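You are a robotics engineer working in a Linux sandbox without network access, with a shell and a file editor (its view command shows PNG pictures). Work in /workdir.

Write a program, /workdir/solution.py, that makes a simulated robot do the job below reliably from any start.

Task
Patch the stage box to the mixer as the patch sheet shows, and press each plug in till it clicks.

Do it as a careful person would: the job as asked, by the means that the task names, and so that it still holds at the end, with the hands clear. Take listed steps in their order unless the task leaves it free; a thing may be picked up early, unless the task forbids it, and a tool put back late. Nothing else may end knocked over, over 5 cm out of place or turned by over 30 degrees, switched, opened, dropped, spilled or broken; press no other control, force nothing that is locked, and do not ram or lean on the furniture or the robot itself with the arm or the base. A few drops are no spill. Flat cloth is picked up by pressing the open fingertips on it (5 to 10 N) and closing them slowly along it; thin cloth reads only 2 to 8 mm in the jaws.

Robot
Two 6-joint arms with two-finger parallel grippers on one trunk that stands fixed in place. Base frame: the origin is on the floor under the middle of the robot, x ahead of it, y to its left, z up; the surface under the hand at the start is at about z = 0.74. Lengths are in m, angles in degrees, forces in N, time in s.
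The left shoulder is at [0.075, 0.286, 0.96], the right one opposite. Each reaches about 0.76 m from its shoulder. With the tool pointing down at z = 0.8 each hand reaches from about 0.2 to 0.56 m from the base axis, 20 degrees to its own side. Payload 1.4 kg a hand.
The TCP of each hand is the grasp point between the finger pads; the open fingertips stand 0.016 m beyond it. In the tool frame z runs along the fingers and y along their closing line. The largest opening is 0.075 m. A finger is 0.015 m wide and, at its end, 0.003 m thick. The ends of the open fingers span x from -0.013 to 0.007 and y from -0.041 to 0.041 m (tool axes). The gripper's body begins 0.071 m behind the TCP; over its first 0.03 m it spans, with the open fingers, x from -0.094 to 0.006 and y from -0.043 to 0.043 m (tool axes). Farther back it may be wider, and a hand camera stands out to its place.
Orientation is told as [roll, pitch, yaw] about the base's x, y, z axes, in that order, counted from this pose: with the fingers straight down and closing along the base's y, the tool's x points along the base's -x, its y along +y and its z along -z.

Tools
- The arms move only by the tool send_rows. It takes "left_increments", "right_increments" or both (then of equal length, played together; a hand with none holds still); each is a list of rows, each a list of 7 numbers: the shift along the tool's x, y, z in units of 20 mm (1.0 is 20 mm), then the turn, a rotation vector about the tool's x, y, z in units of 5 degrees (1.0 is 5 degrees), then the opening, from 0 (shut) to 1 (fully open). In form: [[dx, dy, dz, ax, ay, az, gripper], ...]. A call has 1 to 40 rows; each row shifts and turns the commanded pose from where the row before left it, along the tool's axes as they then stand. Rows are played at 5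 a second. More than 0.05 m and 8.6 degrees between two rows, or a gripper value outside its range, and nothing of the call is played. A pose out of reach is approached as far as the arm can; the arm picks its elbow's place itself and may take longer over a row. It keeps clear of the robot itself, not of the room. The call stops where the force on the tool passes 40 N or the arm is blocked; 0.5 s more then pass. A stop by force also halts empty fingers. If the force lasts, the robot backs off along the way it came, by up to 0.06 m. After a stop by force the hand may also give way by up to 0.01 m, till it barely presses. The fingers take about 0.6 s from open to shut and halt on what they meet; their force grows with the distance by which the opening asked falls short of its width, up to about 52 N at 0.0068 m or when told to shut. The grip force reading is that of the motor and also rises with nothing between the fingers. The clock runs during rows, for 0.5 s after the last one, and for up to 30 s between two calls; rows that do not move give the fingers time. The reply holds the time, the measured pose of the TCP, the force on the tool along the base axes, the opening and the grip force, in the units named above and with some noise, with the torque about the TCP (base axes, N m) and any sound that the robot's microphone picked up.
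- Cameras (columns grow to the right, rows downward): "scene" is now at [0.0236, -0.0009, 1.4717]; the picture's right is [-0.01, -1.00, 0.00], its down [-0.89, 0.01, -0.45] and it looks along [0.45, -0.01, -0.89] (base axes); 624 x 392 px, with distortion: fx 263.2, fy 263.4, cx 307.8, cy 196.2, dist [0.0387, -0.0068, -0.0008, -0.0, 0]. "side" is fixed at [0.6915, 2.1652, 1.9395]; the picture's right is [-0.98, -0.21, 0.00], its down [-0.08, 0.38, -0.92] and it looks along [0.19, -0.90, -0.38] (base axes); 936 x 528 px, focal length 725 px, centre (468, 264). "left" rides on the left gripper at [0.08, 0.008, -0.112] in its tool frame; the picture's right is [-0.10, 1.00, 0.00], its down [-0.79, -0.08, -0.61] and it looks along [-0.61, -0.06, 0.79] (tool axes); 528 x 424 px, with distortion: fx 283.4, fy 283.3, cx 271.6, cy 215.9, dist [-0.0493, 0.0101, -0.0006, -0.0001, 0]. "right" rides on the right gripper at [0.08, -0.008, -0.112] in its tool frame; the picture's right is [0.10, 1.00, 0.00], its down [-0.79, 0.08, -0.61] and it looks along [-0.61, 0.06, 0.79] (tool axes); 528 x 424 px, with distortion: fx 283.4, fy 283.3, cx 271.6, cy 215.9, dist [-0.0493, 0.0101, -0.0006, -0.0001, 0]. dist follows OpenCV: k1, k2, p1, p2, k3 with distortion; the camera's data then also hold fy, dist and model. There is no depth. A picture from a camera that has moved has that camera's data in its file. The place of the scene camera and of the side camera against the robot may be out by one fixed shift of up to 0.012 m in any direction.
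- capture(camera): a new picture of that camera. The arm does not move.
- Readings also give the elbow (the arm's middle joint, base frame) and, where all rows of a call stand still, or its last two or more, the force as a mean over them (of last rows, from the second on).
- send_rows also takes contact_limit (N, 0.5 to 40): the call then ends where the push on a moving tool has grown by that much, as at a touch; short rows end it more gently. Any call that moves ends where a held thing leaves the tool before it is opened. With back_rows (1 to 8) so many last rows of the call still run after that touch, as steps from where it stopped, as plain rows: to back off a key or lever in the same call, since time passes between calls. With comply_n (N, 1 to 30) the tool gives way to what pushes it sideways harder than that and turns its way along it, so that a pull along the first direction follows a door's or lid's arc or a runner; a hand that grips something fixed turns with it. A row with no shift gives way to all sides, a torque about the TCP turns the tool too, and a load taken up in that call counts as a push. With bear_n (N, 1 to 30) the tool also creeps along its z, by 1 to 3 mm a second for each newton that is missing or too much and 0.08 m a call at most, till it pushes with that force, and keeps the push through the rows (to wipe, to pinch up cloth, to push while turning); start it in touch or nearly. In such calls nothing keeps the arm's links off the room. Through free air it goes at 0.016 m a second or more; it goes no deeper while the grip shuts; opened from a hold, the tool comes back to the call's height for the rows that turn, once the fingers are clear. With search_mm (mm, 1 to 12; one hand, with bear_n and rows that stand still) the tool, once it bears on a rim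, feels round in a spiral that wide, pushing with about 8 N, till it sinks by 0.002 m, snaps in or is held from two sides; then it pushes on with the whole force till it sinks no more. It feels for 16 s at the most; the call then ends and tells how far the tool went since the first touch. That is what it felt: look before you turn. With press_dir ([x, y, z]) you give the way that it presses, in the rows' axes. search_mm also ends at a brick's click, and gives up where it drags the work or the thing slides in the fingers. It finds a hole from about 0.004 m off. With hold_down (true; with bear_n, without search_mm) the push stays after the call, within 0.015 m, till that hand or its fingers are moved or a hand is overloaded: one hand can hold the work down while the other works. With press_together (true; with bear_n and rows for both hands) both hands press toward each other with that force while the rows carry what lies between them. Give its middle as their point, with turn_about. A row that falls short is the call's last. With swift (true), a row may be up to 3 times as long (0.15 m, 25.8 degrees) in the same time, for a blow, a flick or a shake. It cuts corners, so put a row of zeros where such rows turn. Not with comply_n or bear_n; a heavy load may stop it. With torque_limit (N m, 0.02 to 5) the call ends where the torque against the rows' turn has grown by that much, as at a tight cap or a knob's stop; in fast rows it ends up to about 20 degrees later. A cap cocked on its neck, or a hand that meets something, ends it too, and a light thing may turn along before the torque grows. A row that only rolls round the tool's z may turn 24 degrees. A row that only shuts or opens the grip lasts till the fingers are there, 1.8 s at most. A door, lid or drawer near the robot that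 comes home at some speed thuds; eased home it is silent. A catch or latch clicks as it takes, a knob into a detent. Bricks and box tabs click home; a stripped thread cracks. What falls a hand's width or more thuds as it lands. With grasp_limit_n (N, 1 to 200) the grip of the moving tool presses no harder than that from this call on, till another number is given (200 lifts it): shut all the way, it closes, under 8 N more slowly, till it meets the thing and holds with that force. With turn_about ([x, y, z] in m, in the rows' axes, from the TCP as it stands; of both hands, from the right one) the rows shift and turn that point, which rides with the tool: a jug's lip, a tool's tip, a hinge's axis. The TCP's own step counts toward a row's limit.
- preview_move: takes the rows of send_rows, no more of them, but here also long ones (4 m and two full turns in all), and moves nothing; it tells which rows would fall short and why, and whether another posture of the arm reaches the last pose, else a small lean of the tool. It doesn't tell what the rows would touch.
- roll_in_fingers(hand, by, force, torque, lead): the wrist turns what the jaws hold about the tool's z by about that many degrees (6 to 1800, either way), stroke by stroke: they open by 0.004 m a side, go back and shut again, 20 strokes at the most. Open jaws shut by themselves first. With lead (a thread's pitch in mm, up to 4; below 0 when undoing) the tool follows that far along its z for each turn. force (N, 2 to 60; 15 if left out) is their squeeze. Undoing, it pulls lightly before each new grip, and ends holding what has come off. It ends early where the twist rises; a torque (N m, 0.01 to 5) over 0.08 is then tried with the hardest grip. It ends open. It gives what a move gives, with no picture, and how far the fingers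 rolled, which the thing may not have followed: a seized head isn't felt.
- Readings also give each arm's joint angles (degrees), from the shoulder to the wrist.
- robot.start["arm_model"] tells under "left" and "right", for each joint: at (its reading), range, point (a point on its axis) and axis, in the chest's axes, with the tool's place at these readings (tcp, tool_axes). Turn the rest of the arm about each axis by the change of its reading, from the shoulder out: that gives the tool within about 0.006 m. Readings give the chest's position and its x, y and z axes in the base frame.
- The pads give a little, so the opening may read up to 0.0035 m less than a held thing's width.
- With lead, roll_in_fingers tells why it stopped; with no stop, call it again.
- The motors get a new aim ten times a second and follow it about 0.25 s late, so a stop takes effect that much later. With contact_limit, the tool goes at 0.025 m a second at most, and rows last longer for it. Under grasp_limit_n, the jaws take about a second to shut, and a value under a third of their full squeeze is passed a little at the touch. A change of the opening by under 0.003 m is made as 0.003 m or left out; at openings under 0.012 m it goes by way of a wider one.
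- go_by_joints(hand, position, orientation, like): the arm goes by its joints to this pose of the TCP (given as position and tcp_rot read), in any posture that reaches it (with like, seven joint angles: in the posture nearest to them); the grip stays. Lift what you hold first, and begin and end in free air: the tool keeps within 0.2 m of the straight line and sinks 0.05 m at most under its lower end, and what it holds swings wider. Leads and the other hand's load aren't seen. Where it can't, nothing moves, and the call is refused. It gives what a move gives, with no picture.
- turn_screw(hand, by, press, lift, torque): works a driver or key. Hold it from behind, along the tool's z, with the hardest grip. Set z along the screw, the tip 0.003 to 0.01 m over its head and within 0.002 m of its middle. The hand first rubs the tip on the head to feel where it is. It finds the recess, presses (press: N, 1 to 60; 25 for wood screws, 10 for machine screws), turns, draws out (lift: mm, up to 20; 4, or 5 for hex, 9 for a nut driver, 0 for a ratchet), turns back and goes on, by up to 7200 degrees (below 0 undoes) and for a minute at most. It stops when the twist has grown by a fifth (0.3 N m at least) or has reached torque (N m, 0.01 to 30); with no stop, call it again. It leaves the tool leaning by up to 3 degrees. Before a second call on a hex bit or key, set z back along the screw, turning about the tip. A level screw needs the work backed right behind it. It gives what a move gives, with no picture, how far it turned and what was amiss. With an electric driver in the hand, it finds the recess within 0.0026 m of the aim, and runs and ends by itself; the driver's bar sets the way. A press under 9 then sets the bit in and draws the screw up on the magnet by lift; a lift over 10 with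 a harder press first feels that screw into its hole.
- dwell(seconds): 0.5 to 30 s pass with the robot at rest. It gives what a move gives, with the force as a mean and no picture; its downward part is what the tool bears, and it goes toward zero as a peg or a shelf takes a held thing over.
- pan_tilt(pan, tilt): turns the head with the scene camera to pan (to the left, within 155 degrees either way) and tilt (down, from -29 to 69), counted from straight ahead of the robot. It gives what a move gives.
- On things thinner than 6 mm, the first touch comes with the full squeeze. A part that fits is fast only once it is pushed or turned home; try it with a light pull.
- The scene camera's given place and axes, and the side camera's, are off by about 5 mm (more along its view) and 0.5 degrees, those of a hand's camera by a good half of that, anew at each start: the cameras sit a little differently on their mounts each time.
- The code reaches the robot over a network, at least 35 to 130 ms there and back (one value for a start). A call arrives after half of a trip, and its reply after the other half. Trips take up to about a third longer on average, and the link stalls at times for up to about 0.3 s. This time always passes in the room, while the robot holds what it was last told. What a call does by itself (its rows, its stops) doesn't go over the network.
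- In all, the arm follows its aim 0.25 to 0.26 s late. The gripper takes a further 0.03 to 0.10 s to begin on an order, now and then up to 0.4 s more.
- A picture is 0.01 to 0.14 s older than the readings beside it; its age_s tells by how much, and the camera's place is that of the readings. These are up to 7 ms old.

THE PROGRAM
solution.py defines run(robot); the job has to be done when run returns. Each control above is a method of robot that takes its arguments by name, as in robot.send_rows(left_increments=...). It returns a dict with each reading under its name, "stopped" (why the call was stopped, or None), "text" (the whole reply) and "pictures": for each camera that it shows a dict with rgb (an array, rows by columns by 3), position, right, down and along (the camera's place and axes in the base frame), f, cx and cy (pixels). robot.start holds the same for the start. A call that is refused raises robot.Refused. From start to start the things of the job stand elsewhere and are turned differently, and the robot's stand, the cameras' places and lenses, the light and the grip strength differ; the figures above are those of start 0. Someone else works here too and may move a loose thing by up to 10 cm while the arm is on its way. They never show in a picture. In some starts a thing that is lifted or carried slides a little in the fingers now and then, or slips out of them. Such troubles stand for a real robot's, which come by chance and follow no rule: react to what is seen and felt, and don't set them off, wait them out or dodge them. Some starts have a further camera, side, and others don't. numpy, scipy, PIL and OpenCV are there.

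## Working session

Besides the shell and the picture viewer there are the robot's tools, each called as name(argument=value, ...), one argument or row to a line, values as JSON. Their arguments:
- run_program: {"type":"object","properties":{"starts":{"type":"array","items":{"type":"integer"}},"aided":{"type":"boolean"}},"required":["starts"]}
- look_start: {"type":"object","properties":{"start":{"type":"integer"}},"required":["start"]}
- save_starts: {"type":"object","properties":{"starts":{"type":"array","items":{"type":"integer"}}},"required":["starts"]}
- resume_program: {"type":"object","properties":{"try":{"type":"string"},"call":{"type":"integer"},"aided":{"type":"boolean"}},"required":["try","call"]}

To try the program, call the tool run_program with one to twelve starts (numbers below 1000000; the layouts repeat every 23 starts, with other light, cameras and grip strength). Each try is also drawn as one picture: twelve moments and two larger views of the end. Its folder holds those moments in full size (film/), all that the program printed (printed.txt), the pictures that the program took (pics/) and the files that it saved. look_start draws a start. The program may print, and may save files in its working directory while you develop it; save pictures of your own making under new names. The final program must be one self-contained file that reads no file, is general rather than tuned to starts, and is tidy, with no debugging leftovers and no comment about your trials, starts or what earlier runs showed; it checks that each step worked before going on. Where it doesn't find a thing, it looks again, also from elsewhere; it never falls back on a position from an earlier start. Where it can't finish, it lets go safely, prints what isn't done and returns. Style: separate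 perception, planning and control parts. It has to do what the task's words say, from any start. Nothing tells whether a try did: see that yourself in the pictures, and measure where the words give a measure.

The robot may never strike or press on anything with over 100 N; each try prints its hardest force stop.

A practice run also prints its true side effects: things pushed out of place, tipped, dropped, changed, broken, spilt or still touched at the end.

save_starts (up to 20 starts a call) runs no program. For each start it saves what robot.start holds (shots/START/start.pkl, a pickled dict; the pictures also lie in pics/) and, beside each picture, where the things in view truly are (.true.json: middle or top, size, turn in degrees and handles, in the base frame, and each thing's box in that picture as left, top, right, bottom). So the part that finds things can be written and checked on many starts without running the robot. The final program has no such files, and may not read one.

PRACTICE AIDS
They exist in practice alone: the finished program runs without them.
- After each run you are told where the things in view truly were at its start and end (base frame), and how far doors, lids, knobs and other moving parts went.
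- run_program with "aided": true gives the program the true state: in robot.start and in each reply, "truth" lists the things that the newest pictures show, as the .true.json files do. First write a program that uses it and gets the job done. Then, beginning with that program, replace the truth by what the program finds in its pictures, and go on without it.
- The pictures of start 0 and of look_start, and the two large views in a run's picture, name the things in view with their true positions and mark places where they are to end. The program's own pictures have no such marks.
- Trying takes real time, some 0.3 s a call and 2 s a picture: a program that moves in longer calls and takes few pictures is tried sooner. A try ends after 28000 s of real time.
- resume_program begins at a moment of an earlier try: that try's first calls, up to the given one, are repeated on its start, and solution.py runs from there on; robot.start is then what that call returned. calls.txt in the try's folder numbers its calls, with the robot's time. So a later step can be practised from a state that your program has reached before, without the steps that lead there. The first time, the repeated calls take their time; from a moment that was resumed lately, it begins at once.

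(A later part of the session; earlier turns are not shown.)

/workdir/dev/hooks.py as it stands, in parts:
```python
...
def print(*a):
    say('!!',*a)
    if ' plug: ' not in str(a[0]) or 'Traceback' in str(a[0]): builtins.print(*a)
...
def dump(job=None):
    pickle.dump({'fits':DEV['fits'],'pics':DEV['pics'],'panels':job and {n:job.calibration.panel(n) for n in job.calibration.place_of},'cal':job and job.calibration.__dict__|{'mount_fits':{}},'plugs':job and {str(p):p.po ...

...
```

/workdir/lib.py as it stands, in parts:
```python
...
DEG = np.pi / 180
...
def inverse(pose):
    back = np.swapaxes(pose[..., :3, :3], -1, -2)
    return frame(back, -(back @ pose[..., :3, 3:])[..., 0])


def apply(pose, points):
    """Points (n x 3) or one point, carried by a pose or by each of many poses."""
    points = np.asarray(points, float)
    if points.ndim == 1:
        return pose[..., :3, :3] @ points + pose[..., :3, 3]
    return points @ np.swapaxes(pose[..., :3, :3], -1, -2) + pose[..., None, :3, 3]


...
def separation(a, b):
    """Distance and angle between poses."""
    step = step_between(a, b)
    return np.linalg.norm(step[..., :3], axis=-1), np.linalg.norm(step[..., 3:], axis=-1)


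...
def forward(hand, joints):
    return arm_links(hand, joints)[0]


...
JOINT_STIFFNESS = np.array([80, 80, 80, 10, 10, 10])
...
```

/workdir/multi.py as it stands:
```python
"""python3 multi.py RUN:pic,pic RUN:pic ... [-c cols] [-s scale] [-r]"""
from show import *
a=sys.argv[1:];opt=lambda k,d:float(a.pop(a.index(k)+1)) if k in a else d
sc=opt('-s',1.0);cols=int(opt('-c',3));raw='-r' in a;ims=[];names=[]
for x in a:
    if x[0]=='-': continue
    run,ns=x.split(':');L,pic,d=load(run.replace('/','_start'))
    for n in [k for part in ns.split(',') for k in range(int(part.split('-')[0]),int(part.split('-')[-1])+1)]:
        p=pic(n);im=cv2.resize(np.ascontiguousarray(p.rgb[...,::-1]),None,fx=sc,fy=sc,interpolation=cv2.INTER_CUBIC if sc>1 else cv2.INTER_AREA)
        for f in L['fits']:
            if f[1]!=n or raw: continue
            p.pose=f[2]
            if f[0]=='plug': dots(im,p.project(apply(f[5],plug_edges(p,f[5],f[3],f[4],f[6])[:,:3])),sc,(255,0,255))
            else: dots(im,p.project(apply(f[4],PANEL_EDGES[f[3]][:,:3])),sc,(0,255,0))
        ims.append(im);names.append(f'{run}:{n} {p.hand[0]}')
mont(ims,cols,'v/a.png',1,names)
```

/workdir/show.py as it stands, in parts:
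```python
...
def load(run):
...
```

```bash
cd /workdir && sed -n 512,680p runs/042_start147/log.txt | cut -c1-175
```

```text
> pick blue male plug call1027 t1323 cpu102
 > locate blue male plug call1027 t1323 cpu102
  scan pic142 
  pic142 left fit blue male share 0.09 n5 sc0.2 fr0.98 st0 [ 12.6   4.6  26.5  -9.4 -11.7  -0. ] BAD
  pic142 mixer share 1.00 n277/278 [-0.9  1.1 -1.5  0.2  0.2 -0.1]
  pic142 stage box share 0.94 n94/100 [-2.3  2.2 -0.8  0.6  0.8  0.2]
  scan pic143 
   found blue male fr0.76 s0.64 n37 sc2.9 st1 [533.1 -81.9 806. ] [-0.2  0.3  0.9]
  scan pic144 bm[529 -75 826]
  scan pic145 
  pic145 right fit blue male share 0.77 n58 sc3.3 fr0.24 st1 [-23.9 -15.9   6.9 -25.6  28.  133. ] 
  pic145 mixer share 0.90 n26/29 [-0.1  0.2  0.6 -0.1  0.1 -0. ]
  pic145 stage box share 0.97 n186/191 [0.1 0.4 0.  0.1 0.1 0. ]
 picks ['4.1 right R36 b72 f22 o38', '4.2 right R36 b60 f22 o38']
 pic146 right fit blue male share 0.89 n65 sc4.0 fr0.19 st1 [ 18.6   9.8  -1.8   6.6 -12.1  -1.3] 
 settle [-1.2  0.6 -0.1  0.2 -0.3  0.1]
 pic147 right fit blue male share 0.87 n57 sc3.8 fr0.25 st1 [ 0.9 -0.1 -0.5 -0.4  0.4 -7.5] 
 settle [-1.1  1.6 -4.2 -0.3  1.1  0. ]
 follow FAILED lag [-14.8  -5.  -51.1  -2.7   5.3   0.8] right miss [54.  -0.  16.7 -0.4  1.8 -0.3] goal [548.4 -45.8 898.2] q [ 27.9  30.1 111.7 -28.6  93.4   3.4] now [ 28. 
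 > tug blue male plug call1053 t1371 cpu113
  #1056 right {} t1375 F [-13.1 -19.6  10.9] w 0.0186   []
  follow FAILED lag [ 23.7 -93.9  -2.8 -12.2  -0.8 -16.9] right miss [  17.5 -229.2  -44.6   12.2    1.7   -1.6] goal [494.9 190.8 842.1] q [ 53.5  59.1  70.2 -11.3 115.9  15.
 pic148 right fit blue male share 0.98 n61 sc3.7 fr0.30 st1 [-0.1  1.   0.1  1.9 -2.2  3. ] 
 study_grasp right R39 b68 f27 w18.2
> hand_over blue male plug call1059 t1377 cpu114
 next_hand_over N7 b-140 f60 at [ 403.   32. 1069.] gap 10
 follow FAILED lag [ -0.7 -14.4 -28.4  -3.1   2.6  -0.4] right miss [-146.5 -153.5   70.    35.1  -45.2  -80.9] goal [ 427.    -3.3 1064.8] q [ 20.   13.7 102.   12.5  43.5  8
!! blue male plug: the right arm was held up on its way
> recover blue male plug call1063 t1384 cpu115
 > free_cord blue male plug call1063 t1384 cpu115
  follow FAILED lag [ -5.    1.2 -27.3  -0.9   2.7   1.1] right miss [183.1  31.6 117.3  -0.2  -0.7   0.7] goal [ 486.2  -72.6 1071.6] q [ 32.6   7.2  95.2  18.2 106.    7.4] 
> hand_over blue male plug call1066 t1388 cpu116
 next_hand_over N7 b-140 f60 at [ 571. -117. 1030.] gap 10
 #1067 right {} t1391 F [ 0.5  0.1 -0.2] w 0.0181   ['heard: pop']
 pic149 right fit blue male share 0.75 n49 sc4.0 fr0.31 st1 [ 19.9   9.1   1.3  10.2 -22.7  -4.7] 
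 study_grasp right R44 b43 f34 w18.1
 pic150 left fit blue male share 0.91 n51 sc3.7 fr0.18 st1 [ 1.6 -4.3 -2.6  1.8 -7.4  3.1] 
 settle [-1.3  0.2  0.5  0.1 -0.3 -0.2]
 pic151 left fit blue male share 0.90 n48 sc3.7 fr0.19 st1 [ 0.7  0.8 -2.   0.1 -0.7  4.9] 
 settle [ 1.8 -1.2  0.8  0.3  0.1  0. ]
 pic152 left fit blue male share 0.78 n49 sc3.7 fr0.17 st1 [-1.1 -2.5  1.6 -0.  -0.2  1. ] 
 study_grasp left N7 b-140 f56 w18.4
> hand_over blue male plug call1107 t1442 cpu118
 next_hand_over R36 b45 f-15 at [ 522.  -42. 1066.] gap 10
 pic153 left fit blue male share 0.84 n44 sc3.3 fr0.11 st1 [ 2.2  4.2  2.2  2.5 -0.9 -3.9] 
 study_grasp left N4 b-137 f61 w18.4
 pic154 right fit blue male share 0.96 n61 sc4.0 fr0.27 st1 [-0.1  3.8  3.1  2.3 -6.3 -3.7] 
 settle [ 0.4  0.7 -0.2 -0.2  0.4  0. ]
 pic155 right fit blue male share 0.95 n58 sc4.0 fr0.26 st1 [ 1.9 -0.4 -1.4  0.1  0.  -0.6] 
 settle [-0.6  0.9  0.9  0.1 -0.1 -0.2]
 pic156 right fit blue male share 0.90 n58 sc3.9 fr0.28 st1 [ 2.6  1.  -0.2  0.5  0.   1.1] 
 study_grasp right R35 b45 f-8 w18.2
> insert blue male plug call1139 t1483 cpu121
 pic157 right fit blue male share 0.83 n52 sc3.3 fr0.26 st1 [-3.8  0.2 -0.1  0.6  3.4 -1.5] 
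 study_grasp right R36 b49 f-6 w18.4
 > try_socket blue male plug call1152 t1501 cpu121
  pic158 right fit blue male share 0.89 n53 sc3.9 fr0.27 st1 [-0.2  0.1 -0.   0.   0.3  0.2] 
  study_grasp right R36 b49 f-7 w18.4
  pic158 mixer share 0.97 n77/79 [-0.4 -0.4  0.3  0.1  0.5 -0.1]
  sight_socket tip [ 2.1  0.8 21.2] tilt [ 0.  -0.6  0.2] F [ 0.4 -0.1  0.2]
  settle [-0.   0.6  0.8  0.1  0.2 -0.1]
  pic159 right fit blue male share 0.88 n52 sc3.7 fr0.22 st1 [-0.2 -0.1  0.3 -0.  -0.9 -0.4] 
  study_grasp right R35 b48 f-6 w18.4
  pic159 mixer share 0.95 n123/129 [-0.2 -0.9  0.4  0.1  0.6 -0.2]
  sight_socket tip [0.1 0.4 7.7] tilt [-0.2 -0.8 -0.5] F [-1.6 -1.  -0.3]
  settle [ 0.5 -0.2  1.   0.2  0.3  0.2]
  pic160 right fit blue male share 0.89 n53 sc3.4 fr0.18 st1 [ 0.3 -0.  -0.2 -0.1  0.5  0.2] 
  study_grasp right R36 b48 f-6 w18.2
  pic160 mixer share 0.96 n126/131 [-0.6 -0.3  0.5  0.1  0.7 -0.2]
  sight_socket tip [ 0.8 -1.2  1.1] tilt [-0.1  0.6 -0.1] F [-1.1 -1.6 -0.2]
  settle [ 0.4 -0.1 -0.2 -0.  -0.1  0.3]
  pic161 right fit blue male share 0.89 n53 sc3.2 fr0.19 st1 [-0.7  0.1  0.5 -0.2 -1.3  1. ] 
  study_grasp right R35 b47 f-7 w18.2
  pic161 mixer share 0.96 n126/132 [-0.9  0.9  0.5  0.1  0.7 -0. ]
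  sight_socket tip [-0.1 -1.5  2.2] tilt [-0.1 -1.3  0.7] F [ 4.2  4.5 -0.1]
  settle [-0.6 -0.1 -1.1  0.  -0.1  0. ]
  pic162 right fit blue male share 0.90 n53 sc3.4 fr0.19 st1 [ 0.  -0.1 -0.   0.1  0.5 -1. ] 
  study_grasp right R35 b48 f-6 w18.2
  pic162 mixer share 0.96 n129/134 [-1.   1.   0.3  0.1  0.7  0.1]
  sight_socket tip [-0.4 -0.5  3.8] tilt [ 0.1  0.5 -1.3] F [-1.2 -2.6 -0.7]
  press 3N [-1.  -1.  10.7 -0.1  0.3  0.1]
  press 8N [-1.9 -1.   9.1 -0.1  0.8  0.3]
  pic163 right fit blue male share 0.91 n55 sc3.3 fr0.17 st1 [ 0.3 -0.1 -0.1 -0.2 -0.1 -0.1] 
  study_grasp right R35 b47 f-6 w18.2
  pic163 mixer share 0.98 n128/131 [-1.6 -0.4 -1.4  0.   1.2  0.1]
  sight_socket tip [-1.4 -0.  -3. ] tilt [-0.2  0.1  0.1] F [0.5 1.  7.3]
  > drive_home blue male plug call1173 t1519 cpu122
   press 10N [-2.5 -0.3  7.8 -0.3  0.3  0.4]
   press 14N [-2.4 -1.7  6.5 -0.7  0.3  0.3]
   #1176 right {} t1523 F [-2.4 -0.7 20.1] w 0.0184   []
   press 18N [-3.4 -3.   5.2 -1.   0.6  0.4]
   #1177 right {} t1524 F [-2.6  0.6 23.9] w 0.0182   []
   press 22N [-5.6 -4.9  1.7 -1.4  1.   0.5]
   #1178 right {} t1526 F [-0.4  1.1 26.2] w 0.0182   []
   press 26N [-7.1 -6.  -2.5 -1.7  1.4  0.6]
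   #1179 right {} t1527 F [-1.5 -0.1 28.8] w 0.0182   []
   press 30N [-7.6 -6.5 -3.9 -1.9  1.7  0.6]
   #1180 right {} t1528 F [-4.4 -4.2 33.9] w 0.0182   []
   press 34N [-8.1 -7.  -6.3 -1.9  2.   0.7]
   #1181 right {} t1530 F [-1.9  0.7  2.9] w 0.0182 STOP stopped in row 3 (right hand): the arm was blocked; the commanded pose is now the measured one ['stopped in row 3 (rig
   press 38N [ 2.8 -1.3  9.5 -1.1 -1.7 -0.1]
   press 0N [ 1.9 -1.6  8.8 -0.8 -1.   0. ]
   pic164 right fit blue male share 0.94 n53 sc3.5 fr0.19 st1 [-0.8  0.1  2.2 -0.1  2.1 -2.2] 
   study_grasp right R33 b49 f-3 w18.2
   pic164 mixer share 0.92 n118/128 [-0.5 -0.9 -0.3  0.2  0.8 -0.2]
   sight_socket tip [-0.1 -0.2 -2.9] tilt [-1.1  0.9 -2.2] F [-1.5 -0.2  2.7]
  press 0N [ 0.8 -2.4 10.2 -0.9 -0.1  0.2]
 > try_socket blue male plug call1187 t1536 cpu123
  pic165 right fit blue male share 0.92 n54 sc3.6 fr0.21 st1 [-0.  -0.  -0.1 -0.1  0.4  0. ] 
  study_grasp right R33 b50 f-3 w18.2
  pic165 mixer share 0.94 n122/130 [-0.3 -0.6  0.5  0.2  0.5 -0.1]
  sight_socket tip [-3.   0.1 10.3] tilt [-0.7  2.8 -2. ] F [4.3 6.4 0.4]
  settle [ 0.1 -0.1 -0.4 -0.1 -0.1 -0.1]
  pic166 right fit blue male share 0.93 n54 sc3.5 fr0.23 st1 [-0.1  0.   0.   0.   0.1  0. ] 
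  study_grasp right R33 b50 f-3 w18.2
  pic166 mixer share 0.90 n111/124 [-0.8  0.1  0.6  0.1  0.6 -0. ]
  sight_socket tip [ 0.4 -1.2  8.2] tilt [-0.  -0.2 -0.1] F [0.7 1.1 0.2]
  settle [ 0.4  0.1 -0.4 -0.   0.  -0.3]
  pic167 right fit blue male share 0.92 n53 sc3.6 fr0.20 st1 [-0.  -0.   0.1  0.1 -0.7 -0.3] 
  study_grasp right R33 b49 f-3 w18.2
  pic167 mixer share 0.97 n116/121 [-0.5 -0.1  0.4  0.1  0.8 -0.1]
  sight_socket tip [-1.1 -0.1  2.3] tilt [-0.2 -0.7 -0.1] F [ 0.1  0.  -0.4]
  press 3N [-1.7 -0.7 10.4 -0.   0.4  0.2]
  press 8N [-2.3  0.2  8.5 -0.   0.6  0.3]
  pic168 right fit blue male share 0.95 n55 sc3.6 fr0.18 st1 [ 0.1  0.  -0.1 -0.   0.2  0.1] 
  study_grasp right R33 b49 f-3 w18.2
  pic168 mixer share 0.89 n109/122 [-1.6 -0.3 -1.   0.   1.   0.2]
  sight_socket tip [-0.6 -0.1 -3.5] tilt [ 0.   0.7 -0.1] F [1.2 1.2 7.9]
  > drive_home blue male plug call1206 t1553 cpu123
   press 10N [-2.3 -0.6  7.4 -0.3  0.2  0.3]
   #1208 right {} t1556 F [-2.7 -0.4 18.6] w 0.0182   []
   press 14N [-3.  -1.2  6.2 -0.4  0.3  0.3]
   #1209 right {} t1558 F [-3.3 -0.8 21.9] w 0.0182   []
   press 18N [-4.6 -2.3  4.5 -0.8  0.5  0.4]
   #1210 right {} t1559 F [-2.6  0.  24. ] w 0.0182   []
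   press 22N [-7.1 -4.8  0.2 -1.4  1.2  0.4]
   #1211 right {} t1560 F [-2.5 -1.4 27.2] w 0.0182   []
   press 26N [-8.5 -5.3 -2.9 -1.8  1.6  0.4]
   #1212 right {} t1561 F [-0.6 -0.6 29.4] w 0.0182   []
   press 30N [-8.9 -5.9 -3.7 -1.8  1.7  0.6]
   #1213 right {} t1563 F [-0.7 -1.   0.6] w 0.0182 STOP stopped in row 3 (right hand): the arm was blocked; the commanded pose is now the measured one ['stopped in row 3 (rig
   press 34N [ 1.  -0.2 11.2 -0.7 -1.5 -0.1]
   press 0N [-0.1 -0.8  9.9 -0.4 -0.8 -0.2]
   pic169 right fit blue male share 0.90 n52 sc3.7 fr0.18 st1 [ 0.  -0.   0.2  0.  -0.7 -0.3] 
   study_grasp right R33 b49 f-3 w18.2
   pic169 mixer share 0.91 n110/122 [-0.2 -0.9 -0.3  0.2  0.7 -0. ]
   sight_socket tip [ 0.6 -0.3 -3.4] tilt [-0.6 -1.2 -0.7] F [-3.6 -1.3  3.5]
  press 0N [-0.8 -1.  11.4 -0.5 -0.1 -0.3]
 > try_socket blue male plug call1219 t1569 cpu123
  pic170 right fit blue male share 0.89 n52 sc3.6 fr0.20 st1 [ 0.1 -0.  -0.  -0.1 -0.1 -0. ] 
  study_grasp right R33 b49 f-3 w18.2
  pic170 mixer share 0.96 n125/130 [-0.4 -0.7  0.4  0.2  0.8 -0.2]
  sight_socket tip [-1.6 -2.3  5.9] tilt [-0.7 -0.3 -0.5] F [ 0.3  1.1 -0.1]
  settle [-1.3 -0.2 -0.5  0.1  0.1  0.2]
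  pic171 right fit blue male share 0.92 n53 sc3.4 fr0.22 st1 [-0.2  0.   0.   0.   0.1  0. ] 
  study_grasp right R33 b49 f-3 w18.2
  pic171 mixer share 0.95 n115/121 [-0.6 -0.3  0.4  0.1  0.5 -0. ]
  sight_socket tip [ 0.7 -0.9  9.3] tilt [ 0.1  0.5 -0.4] F [-1.5 -1.1  0.1]
  settle [ 0.5 -0.   0.1  0.  -0.   0.2]
  pic172 right fit blue male share 0.92 n54 sc3.6 fr0.19 st1 [ 0.2  0.  -0.2 -0.1  0.9  0.2] 
  study_grasp right R33 b50 f-3 w18.2
  pic172 mixer share 0.95 n114/120 [-0.6 -0.4  0.1  0.1  0.8 -0.2]
  sight_socket tip [ 0.8 -0.   1.8] tilt [0.  0.6 0.1] F [-1.  -2.   0.6]
  press 3N [-2.5  0.6 10.  -0.   0.7  0.4]
  press 8N [-4.1  1.1  9.  -0.1  1.   0.5]
  pic173 right fit blue male share 0.95 n54 sc3.6 fr0.16 st1 [-0.2  0.   0.1  0.1 -0.4  0. ] 
  study_grasp right R33 b49 f-3 w18.2
  pic173 mixer share 0.90 n110/122 [-2.4  0.5 -1.2 -0.1  1.   0.3]
  sight_socket tip [-0.5 -0.1 -3.4] tilt [ 0.1  0.4 -0. ] F [ 0.3 -0.4  6.6]
```

```bash
cd /workdir && cat > t88.py <<'EOF'
from lib import *
import re,glob,pickle
np.set_printoptions(precision=1,suppress=True,linewidth=200)
R=[];clicks={}
for d in sorted(glob.glob('runs/035_start*')+glob.glob('runs/04[0-9]_start*')):
    try: L=pickle.load(open(d+'/log.pkl','rb'))
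    except Exception: continue
    n=None;prev='';kind=None
    for i,l in enumerate(open(d+'/log.txt')):
        m=re.match(r'\s*pic(\d+) (left|right) fit \w+ (\w+)',l)
        if m: n=int(m.group(1));kind=m.group(3)
        m=re.match(r'\s*press (\d+)N',l)
        if m and 'snap' in prev: clicks.setdefault(d[5:],{'female':[],'male':[]})[kind].append(int(m.group(1)))
        if m and int(m.group(1))>=22:
            P=L['pics'][n];hand=P['hand'];q=P['read'];F=int(m.group(1))
            f=[f for f in L['fits'] if f[0]=='plug' and f[1]==n][-1]
            tip=apply(inverse(P['grippers'][0][1])@f[5],-.012*Z)
            if np.linalg.norm(tip)>.062: tip=tip-.022*Z
            pts=apply(forward(hand,q+1e-5*np.eye(7,6,-1)),tip)
            dq=(pts[1:]-pts[0])@(-F*Z)/1e-5/JOINT_STIFFNESS
            s=separation(forward(hand,q),forward(hand,q+dq))
            R.append((F,'blocked' in prev,'limit' in prev,dq/DEG,s[0]*1000,s[1]/DEG,d[5:],i,'snap' in prev))
        prev=l
for k,v in clicks.items(): print(k,v)
for name,fn in (('dist',lambda r:r[4]),('ang',lambda r:r[5]),('maxq',lambda r:abs(r[3]).max()),('F',lambda r:r[0])):
    a=np.array([fn(r) for r in R if r[1]]);b=np.array([fn(r) for r in R if not r[1] and not r[2]])
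    print(name,len(a),len(b),'blocked',np.percentile(a,[0,10,25,50,75,100]),'ok',np.percentile(b,[50,75,90,95,99,100]))
pickle.dump(R,open('t88.pkl','wb'))
EOF
python3 t88.py; grep -n "front" src/35_plugs.py
```

```text
035_start100 {'female': [14, 18, 14, 18, 18], 'male': [18, 18, 22, 18]}
035_start101 {'female': [30, 22, 18, 18, 14], 'male': [18, 18, 14, 18, 18]}
035_start104 {'female': [26, 14, 22, 14, 18], 'male': [14, 14, 22, 14]}
035_start106 {'female': [22, 18, 18, 18, 22], 'male': [18, 14, 14, 18, 18]}
035_start108 {'female': [14, 14, 14, 22, 26], 'male': [14, 22, 18, 18, 14]}
035_start82 {'female': [18, 18, 14, 22, 22], 'male': [14, 22, 18, 18, 26]}
035_start84 {'female': [22, 18, 22, 18, 22], 'male': [18, 18, 14, 18, 14]}
035_start86 {'female': [18, 14, 18, 14, 22], 'male': [22, 14, 18, 22, 18]}
035_start87 {'female': [14, 18, 22, 14, 22], 'male': [18, 14, 18, 22, 14]}
035_start88 {'female': [18, 18, 26, 18, 14], 'male': [18, 18, 18, 14, 18]}
035_start89 {'female': [22, 18, 22, 18, 14], 'male': [18, 18, 18, 14, 18]}
035_start96 {'female': [14, 18, 22, 18, 22], 'male': [22, 18, 14, 22, 18]}
040_start103 {'female': [18, 14, 14, 14, 18], 'male': [18, 18, 18, 22, 18]}
040_start107 {'female': [10, 22, 18, 14, 10], 'male': [18, 18, 10, 14, 18]}
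040_start110 {'female': [18, 14, 22, 22, 22], 'male': [22, 18, 18, 18]}
040_start123 {'female': [18, 18, 10, 14, 18], 'male': [14, 18, 10, 22, 14]}
040_start124 {'female': [22, 18, 18, 22, 18], 'male': [10, 14, 14, 14, 18]}
040_start127 {'female': [18, 18, 18, 14, 22], 'male': [18, 14, 18, 22, 18]}
040_start131 {'female': [18, 22, 14, 22, 22], 'male': [14, 18, 14, 14, 18]}
040_start90 {'female': [14, 22, 22, 18, 14], 'male': [22, 22, 14, 18, 18]}
040_start92 {'female': [14, 10, 18, 18, 22], 'male': [18, 22, 18, 14, 14]}
040_start94 {'female': [22, 14, 14, 26, 18], 'male': [22, 14, 18, 14, 18]}
040_start97 {'female': [18, 26, 26, 18, 14], 'male': [22, 18, 26, 22, 14]}
040_start99 {'female': [22, 14, 18, 14, 18], 'male': [18, 22, 14, 14, 14]}
041_start102 {'female': [18, 22, 14, 18, 22], 'male': [22, 18, 18, 18, 14]}
041_start105 {'female': [18, 18, 18, 22, 18], 'male': [22, 18, 14, 10, 22]}
041_start109 {'female': [18, 18, 14, 22, 18], 'male': [18, 18, 14, 18, 22]}
041_start111 {'female': [14, 22, 22, 14, 18], 'male': [22, 14, 18, 18, 14]}
041_start112 {'female': [18, 18, 10, 22, 18], 'male': [10, 18, 22, 10, 14]}
041_start117 {'female': [18, 22, 18, 22, 14], 'male': [14, 14, 18, 22, 22]}
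041_start133 {'female': [14, 14, 10, 22, 22], 'male': [18, 22, 10, 18, 14]}
041_start154 {'female': [22, 14, 18, 14, 14], 'male': [14, 14, 22, 18, 22]}
041_start91 {'female': [22, 22, 22, 18, 22], 'male': [18, 18, 14, 14, 26]}
041_start93 {'female': [18, 18, 18, 14, 22], 'male': [30, 18, 10, 22, 22]}
041_start95 {'female': [18, 22, 22, 22, 22], 'male': [22, 18, 22, 14, 18]}
041_start98 {'female': [18, 22, 22, 10, 14], 'male': [18, 18, 22, 18, 18]}
042_start113 {'female': [18, 22, 22, 14, 26], 'male': [10, 18, 18, 10, 18]}
042_start114 {'female': [14, 18, 22, 22, 14], 'male': [18, 22, 18, 18, 22]}
042_start115 {'female': [22, 18, 22, 18, 18], 'male': [14, 26, 14, 22, 22]}
042_start119 {'female': [18, 14, 14, 18, 22], 'male': [14, 22, 18, 14, 18]}
042_start120 {'female': [18, 18, 22, 10, 22], 'male': [18, 14, 14, 18, 10]}
042_start122 {'female': [22, 10, 18, 18, 14], 'male': [14, 14, 18, 18, 18]}
042_start126 {'female': [18, 18, 18, 14, 14], 'male': [18, 10, 14, 18, 14]}
042_start129 {'female': [22, 18, 18, 18, 18], 'male': [18, 22, 22, 18, 18]}
042_start130 {'female': [14, 22, 14, 14, 18], 'male': [18, 18, 18, 22, 22]}
042_start146 {'female': [18, 14, 14, 22, 14], 'male': [18, 18, 14, 18, 14]}
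042_start147 {'female': [14, 14, 18, 18, 10, 14], 'male': [14, 14, 18, 22]}
042_start150 {'female': [14, 22, 18, 18, 22], 'male': [18, 22, 22, 18, 22]}
dist 19 434 blocked [190.3 194.9 216.8 229.9 239.1 248.7] ok [140.7 167.7 191.5 204.4 219.6 233.4]
ang 19 434 blocked [34.4 35.2 40.1 41.8 44.3 46.2] ok [25.  30.5 34.4 36.8 41.2 45.9]
maxq 19 434 blocked [13.5 13.7 18.6 20.5 21.9 25.3] ok [11.8 15.1 18.7 20.3 21.8 24.9]
F 19 434 blocked [26.  33.2 34.  38.  38.  38. ] ok [26. 30. 34. 38. 38. 38.]
54:    frontal = np.clip(-2.5 * np.cos(bearing) - 0.5, 0, 1)
55:    for z, way in zip(STRIPE, (1, -1)) if with_stripe and frontal else ():
56:        edges.add(z * Z - STRIPE_RADIUS * X, Y, way * Z, mix=np.eye(3)[np.argmin(mix)], weight=4 * frontal)
58:                  + way * STRIPE_HALF_WIDTH * Y, Z, -way * Y, weight=frontal)
91:        front = np.where((self.shown & inner)[:6], bright[:, :6], np.nan).reshape(len(poses), -1)
92:        shown = np.isfinite(front[0]).sum()
93:        self.front = np.sort(front)[:, int(0.4 * shown)] / np.sqrt(level) * (1 if shown >= 20 else np.nan)
146:    """A plug's fit, with whether and how clearly its stripe shows, its likeness score, and how bright its front is."""
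150:        self.score, self.band, self.front = likeness.score[0], likeness.band[0], likeness.front[0]
153:        return None if np.isnan(self.front) else KINDS[int(self.front > SILVER)]
174:    kind = kind or KINDS[int(likeness.front[0] > SILVER)]
```

```bash
cd /workdir && grep -n "fit red female\|^.*sight \[" runs/042_start113/log.txt | grep -A1 "red female" | tail -50 | cut -c1-150 | grep -v "^--" | paste - - | cut -c1-200 | tail -22; python3 multi.py 042/113:198,200,201,210,211,216,217 -r -s 0.9 -c 4
```

```text
831:  pic199 right fit red female share 0.93 n25 sc2.4 fr0.20 st0 [ 0.3 -0.2  2.3  2.7 -2.1  0. ] 	832:     sight [-0.9 -1.7  2.3] 0.8538237131247702 2.1188657561621933
835: pic200 left fit red female share 0.98 n76 sc3.3 fr0.21 st1 [-2.1  1.5 -1.6  0.7 -0.9 -0.4] 	837: pic201 left fit red female share 0.90 n69 sc3.6 fr0.21 st1 [-1.5 -0.3  1.  -0.5 -0.4 -1.6] 
860:    sight [-0.4 -0.  -0.1] -0.23871525185027923 1.584898407592993	890: pic204 left fit red female share 0.91 n69 sc3.7 fr0.22 st1 [ 0.3 -0.1  3.   3.6  6.9 -1.6] 
891:    sight [ 4.  -2.2  2.7] 6.380237842108356 2.292545902604473	901: pic205 right fit red female share 0.73 n37 sc2.5 fr0.18 st1 [ 0.4 -0.3  2.8  6.1  5.9  0.7] 
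902:    sight [ 3.7 -3.6  2.5] 1.7274923704272458 1.7950598904999027	904: pic206 left fit red female share 0.97 n73 sc3.5 fr0.38 st1 [-0.3 -0.2  5.2  2.8  4.1 -2.1] 
905:    sight [ 2.  -1.9  5. ] 6.703675197083557 1.9458652242185317	907: pic207 right fit red female share 0.96 n69 sc3.5 fr0.14 st1 [-0.  -0.6  3.   3.3  5.3 -1. ] 
908:    sight [ 2.9 -2.5  2.8] 4.207097643047371 1.6140301883796957	910: pic208 left fit red female share 0.94 n51 sc2.3 fr0.20 st1 [ 0.2  0.2  5.4  1.3  6.6 -8.3] 
911:    sight [ 3.8 -0.7  5.2] 6.777138352663567 2.5968959711202797	913: pic209 right fit red female share 0.90 n39 sc2.6 fr0.12 st1 [ 0.5 -0.8  3.4  6.4  6.1 -1.2] 
914:    sight [ 3.8 -4.4  3. ] 1.1197327476177532 2.647806037080252	920:  pic210 left fit red female share 0.77 n61 sc2.9 fr0.20 st1 [0.3 0.7 2.1 4.7 7.1 1.9] 
921:     sight [ 4.3 -1.8  1.8] 4.923819139480212 2.0688307193760984	923:  pic211 right fit red female share 0.74 n43 sc3.0 fr0.15 st1 [ 0.4 -0.4  1.6  2.9  7.6 -0.2] 
924:     sight [ 4.6 -2.   1.3] 2.435134551074684 2.0782099098877542	926:  pic212 left fit red female share 0.96 n72 sc3.3 fr0.43 st1 [ 0.3 -0.4  8.8  1.5 -1.6 -1.5] 
927:     sight [-0.6 -1.2  8.8] 8.595640618323488 1.9939604558629689	929:  pic213 right fit red female share 0.96 n71 sc3.6 fr0.14 st1 [-0.1 -0.5  2.8  3.3  6.1 -1.2] 
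930:     sight [ 3.3 -2.4  2.5] 4.090121248379091 1.5910351884602267	932:  pic214 left fit red female share 0.95 n52 sc2.3 fr0.20 st1 [ 0.   0.2  5.3  1.3  6.9 -9. ] 
933:     sight [ 3.8 -0.8  5.1] 6.724455831600981 2.5628318047299885	935:  pic215 right fit red female share 0.90 n39 sc2.7 fr0.11 st1 [ 0.5 -0.8  3.   6.2  6.2 -1. ] 
936:     sight [ 3.8 -4.2  2.6] 0.9282858850697696 2.625521445793071	939: pic216 left fit red female share 0.66 n51 sc3.2 fr0.34 st1 [-1.8  2.8 -0.8 -0.7 -1.3 -0.6] 
941: pic217 left fit red female share 0.85 n66 sc1.7 fr0.22 st1 [ 0.7 -0.2 -0.2 -1.1 -0.9 -2. ] 	959:    sight [-0.5  0.1  0.2] 0.018674381349665668 1.5991176493980406
989: pic220 left fit red female share 0.95 n72 sc3.7 fr0.23 st1 [ 0.1 -0.1  2.8  2.6  7.5 -1.1] 	990:    sight [ 4.3 -1.6  2.5] 6.017489786107884 2.2304055431592755
1000: pic221 right fit red female share 0.69 n36 sc2.5 fr0.19 st1 [ 0.3 -0.2  2.3  4.9  6.5  1.4] 	1001:    sight [ 3.9 -2.9  2. ] 1.6860920896957814 1.8219161960146426
1003: pic222 left fit red female share 0.96 n73 sc3.3 fr0.41 st1 [ 0.4 -0.2  9.4  0.5 -1.8 -1.6] 	1004:    sight [-0.6 -0.5  9.4] 9.017836742099156 1.9973604952931758
1006: pic223 right fit red female share 0.97 n72 sc3.5 fr0.16 st1 [ 0.1 -0.6  2.9  2.4  6.1 -0.7] 	1007:    sight [ 3.4 -1.9  2.7] 4.418517855643779 1.612852816402708
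1009: pic224 left fit red female share 0.98 n58 sc2.4 fr0.19 st1 [  0.    0.3   5.8  -0.3   7.1 -10.5] 	1010:    sight [3.9 0.1 5.6] 6.564958896719918 2.5713996161839985
1012: pic225 right fit red female share 0.88 n36 sc2.8 fr0.10 st1 [ 0.4 -0.7  2.7  6.3  5.9 -0.2] 	1013:    sight [ 3.7 -4.1  2.4] 0.8179156560287912 2.687877032088865
```

View /workdir/v/a.png

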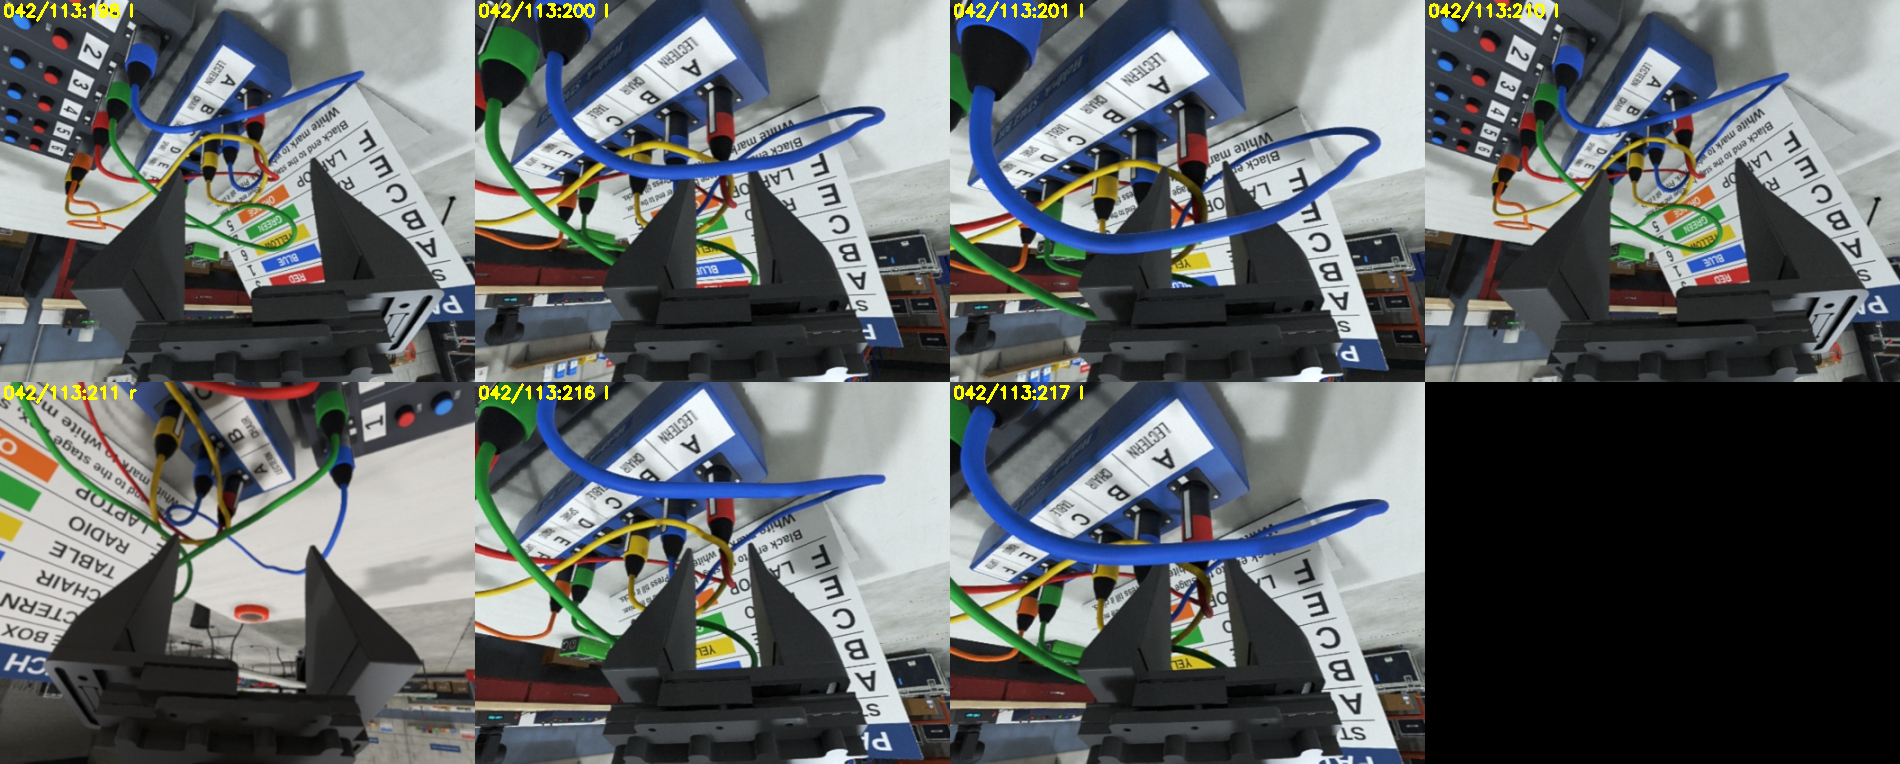

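```bash
cd /workdir && python3 multi.py 042/147:142-147 -s 1.0 -c 3; sed -n 60,160p src/35_plugs.py
```

```text
    points = apply(pose, table[:, :3])
    return table[in_view(picture, points) & ~picture.under_cords(points, colour) & (with_nose | (table[:, 2] > 0))]


class Likeness:
    """How much a picture looks like a plug of some colour at each of many poses. It is sampled on a grid that is laid
    round the plug's near side, so the plug's roll does not matter."""

    ALONG = np.array([-9, -4, 6, 11, 16, 20, 25.5, 28.5, 31.5, 34.5, 37, 44.5, 48.5, 52.5, 61, 66]) * MM
    ACROSS = np.r_[-13, np.arange(-9, 9.1, 1.2), 13] * MM
    NOSE, BODY, BAND, BOOT, CORD = slice(0, 2), slice(2, 6), slice(6, 11), slice(11, 14), slice(14, 16)

    def __init__(self, picture, poses, colour, unhidden=False):
        axis, origin = poses[:, :3, 2], poses[:, :3, 3]
        sight = picture.pose[:3, 3] - origin
        side = unit(np.cross(axis, sight))
        near = np.cross(side, axis)
        radius = np.interp(self.ALONG, (-2 * MM, 0, BAND[1], TAIL, 0.06), (8 * MM, 0.01, 0.01, 4 * MM, 2 * MM))
        bulge = np.sqrt(np.maximum(radius[:, None] ** 2 - self.ACROSS ** 2, 0))
        grid = np.stack(np.broadcast_arrays(self.ALONG[:, None], self.ACROSS, bulge), -1)
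        points = origin[:, None] + grid.reshape(-1, 3) @ np.stack([axis, side, near], 1)
        self.shown = np.ones(bulge.shape, bool) if unhidden else in_view(picture, points[0]).reshape(bulge.shape)
        values = picture.sample(picture.project(points), picture.shade(colour)).reshape((-1,) + bulge.shape + (4,))
        coloured, bright, pale, covered = np.moveaxis(values, -1, 0)
        inner, core, outer = np.abs(self.ACROSS) < 8 * MM, np.abs(self.ACROSS) < 3.5 * MM, np.abs(self.ACROSS) > 0.012

        level = np.maximum(self._mean(bright, self.BAND, inner, 0.5), 0.12)
        ridge = (pale[:, :, 3:-3] - 0.5 * (pale[:, :, 1:-5] + pale[:, :, 5:-1])) / level[:, None, None]
        weights = self.shown[:, 3:-3] * np.array([0] * 2 + [1] * 4 + [1.5] * 5 + [0] * 5)[:, None]
        stripe = ((np.minimum(ridge, 0.6) * weights).sum(1) / np.maximum(weights.sum(0), 5)).max(1)

        front = np.where((self.shown & inner)[:6], bright[:, :6], np.nan).reshape(len(poses), -1)
        shown = np.isfinite(front[0]).sum()
        self.front = np.sort(front)[:, int(0.4 * shown)] / np.sqrt(level) * (1 if shown >= 20 else np.nan)
        self.band = self._mean(coloured, self.BAND, inner)
        cord = np.minimum(self._mean(coloured, self.CORD, core, 0.3) * 2, 1)
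        self.score = (np.minimum(self.band, 0.5) * 2 + self.band - self._mean(coloured, self.BAND, outer)
                      - 2 * self._mean(coloured, self.BODY, inner) - 2 * self._mean(coloured, self.BOOT, core)
                      + np.clip(1.4 - 2 * self._mean(bright * (1 - 0.7 * covered), self.BOOT, core, 0.4 * level) / level, -1, 0.7)
                      + 0.7 * cord + 1.5 * stripe)
        self.rough_score = self.score + 0.3 * cord - 1.2 * stripe

    def _mean(self, values, rows, columns, otherwise=0.0):
        shown = self.shown[rows] & columns
        return values[:, rows][:, shown].mean(1) if shown.sum() >= 3 else np.zeros(len(values)) + otherwise


def refine_likeness(picture, colour, prior, stiffness, rounds=4, count=300):
    """Searches round a pose, as far as its information matrix allows, for the best likeness to a plug."""
    random = np.random.default_rng(0)
    root = np.linalg.cholesky(np.linalg.inv(stiffness))
    centre, shape = np.zeros(6), 1.3 * np.eye(6)
    for _ in range(rounds):
        draws = np.vstack([centre, centre + random.normal(size=(count, 6)) @ shape.T])
        steps = draws @ root.T
        pivoted = np.c_[steps[:, :3] + np.cross(steps[:, 3:], AT_BAND[:3, 3]), steps[:, 3:] * (1, 1, 0)]
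        poses = prior @ AT_BAND @ step_pose(pivoted) @ inverse(AT_BAND)
        score = Likeness(picture, poses, colour).score - 0.02 * (draws ** 2).sum(1)
        best = np.argsort(-score)[:count // 15]
        centre, shape = draws[best[0]], np.linalg.cholesky(0.7 * np.cov(draws[best].T) + 0.05 * shape @ shape.T)
    return poses[best]


def find_stripe(picture, pose, colour):
    """Goes round the near side of a plug's band for a pale gap in its colour; a glint, unlike the stripe, leaves the
    colour in the light. Returns the pose rolled to have its stripe there, and how clear the gap is, from 0 to 1."""
    eye = apply(inverse(pose), picture.pose[:3, 3])
    angles = np.arctan2(eye[1], eye[0]) + np.arange(-72, 73, 3) * DEG
    points = apply(pose, (BAND_RADIUS * ring(angles) + np.linspace(25, 36, 6)[:, None, None] * MM * Z).reshape(-1, 3))
    shown = in_view(picture, points, 0.5 * MM).reshape(6, -1, 1)
    light = (picture.sample(picture.project(points)).reshape(6, -1, 3) * shown).sum(0) / np.maximum(shown.sum(0), 1)
    mix, shown = np.array(COLOUR_MIXES[colour]), shown.sum((0, 2)) >= 2
    amount, apart = light @ mix / mix.clip(0).sum(), (angles - angles[:, None]) / DEG
    gap, *flanks = (shown & (np.abs(apart - middle) < width) for middle, width in ((0, 10), (-27, 8), (27, 8)))
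    palest, brightest = (gap * light.min(1)).max(1), (np.any(flanks, 0) * light.max(1)).max(1)
    clearness = (gap.sum(1) >= 6) * np.clip(10 * palest / (brightest + 0.004) - 1, 0, 1)
    for values in (amount, amount / (light.max(1) + 0.004)):
        inside, *beside = (part @ values / np.maximum(part.sum(1), 1) for part in [gap] + flanks)
        beside = np.sort(np.where([flank.sum(1) >= 3 for flank in flanks], beside, np.max(beside, 0)), 0)
        clearness = np.minimum(clearness, 1 - np.clip(inside / np.maximum(beside.mean(0), 1e-4), 0, 1))
    clearness *= (beside[1] > 0.25) * np.clip(beside[0] / np.maximum(beside[1], 0.01) + 0.6, 0, 1)
    best = np.convolve(clearness, np.ones(3), "same").argmax()
    return pose @ frame(turn((angles[best] - np.pi) * Z)), clearness[best]


class PlugFit(Fit):
    """A plug's fit, with whether and how clearly its stripe shows, its likeness score, and how bright its front is."""

    def __init__(self, fit, likeness, with_stripe=False, clearness=0.0):
        self.__dict__.update(fit.__dict__, with_stripe=with_stripe, clearness=clearness)
        self.score, self.band, self.front = likeness.score[0], likeness.band[0], likeness.front[0]

    def kind(self):
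        return None if np.isnan(self.front) else KINDS[int(self.front > SILVER)]

    def good(self):
        """Whether the fit bears out a plug that was expected there."""
        if self.count <= 15:
            return self.count > 9 and self.share > 0.8
        return (self.share > 0.62 and self.score > 2.0 or self.share > 0.75 and self.band > 0.3
                or self.share > 0.7 and self.count > 32 or self.share > 0.88 and self.count > 19)
```

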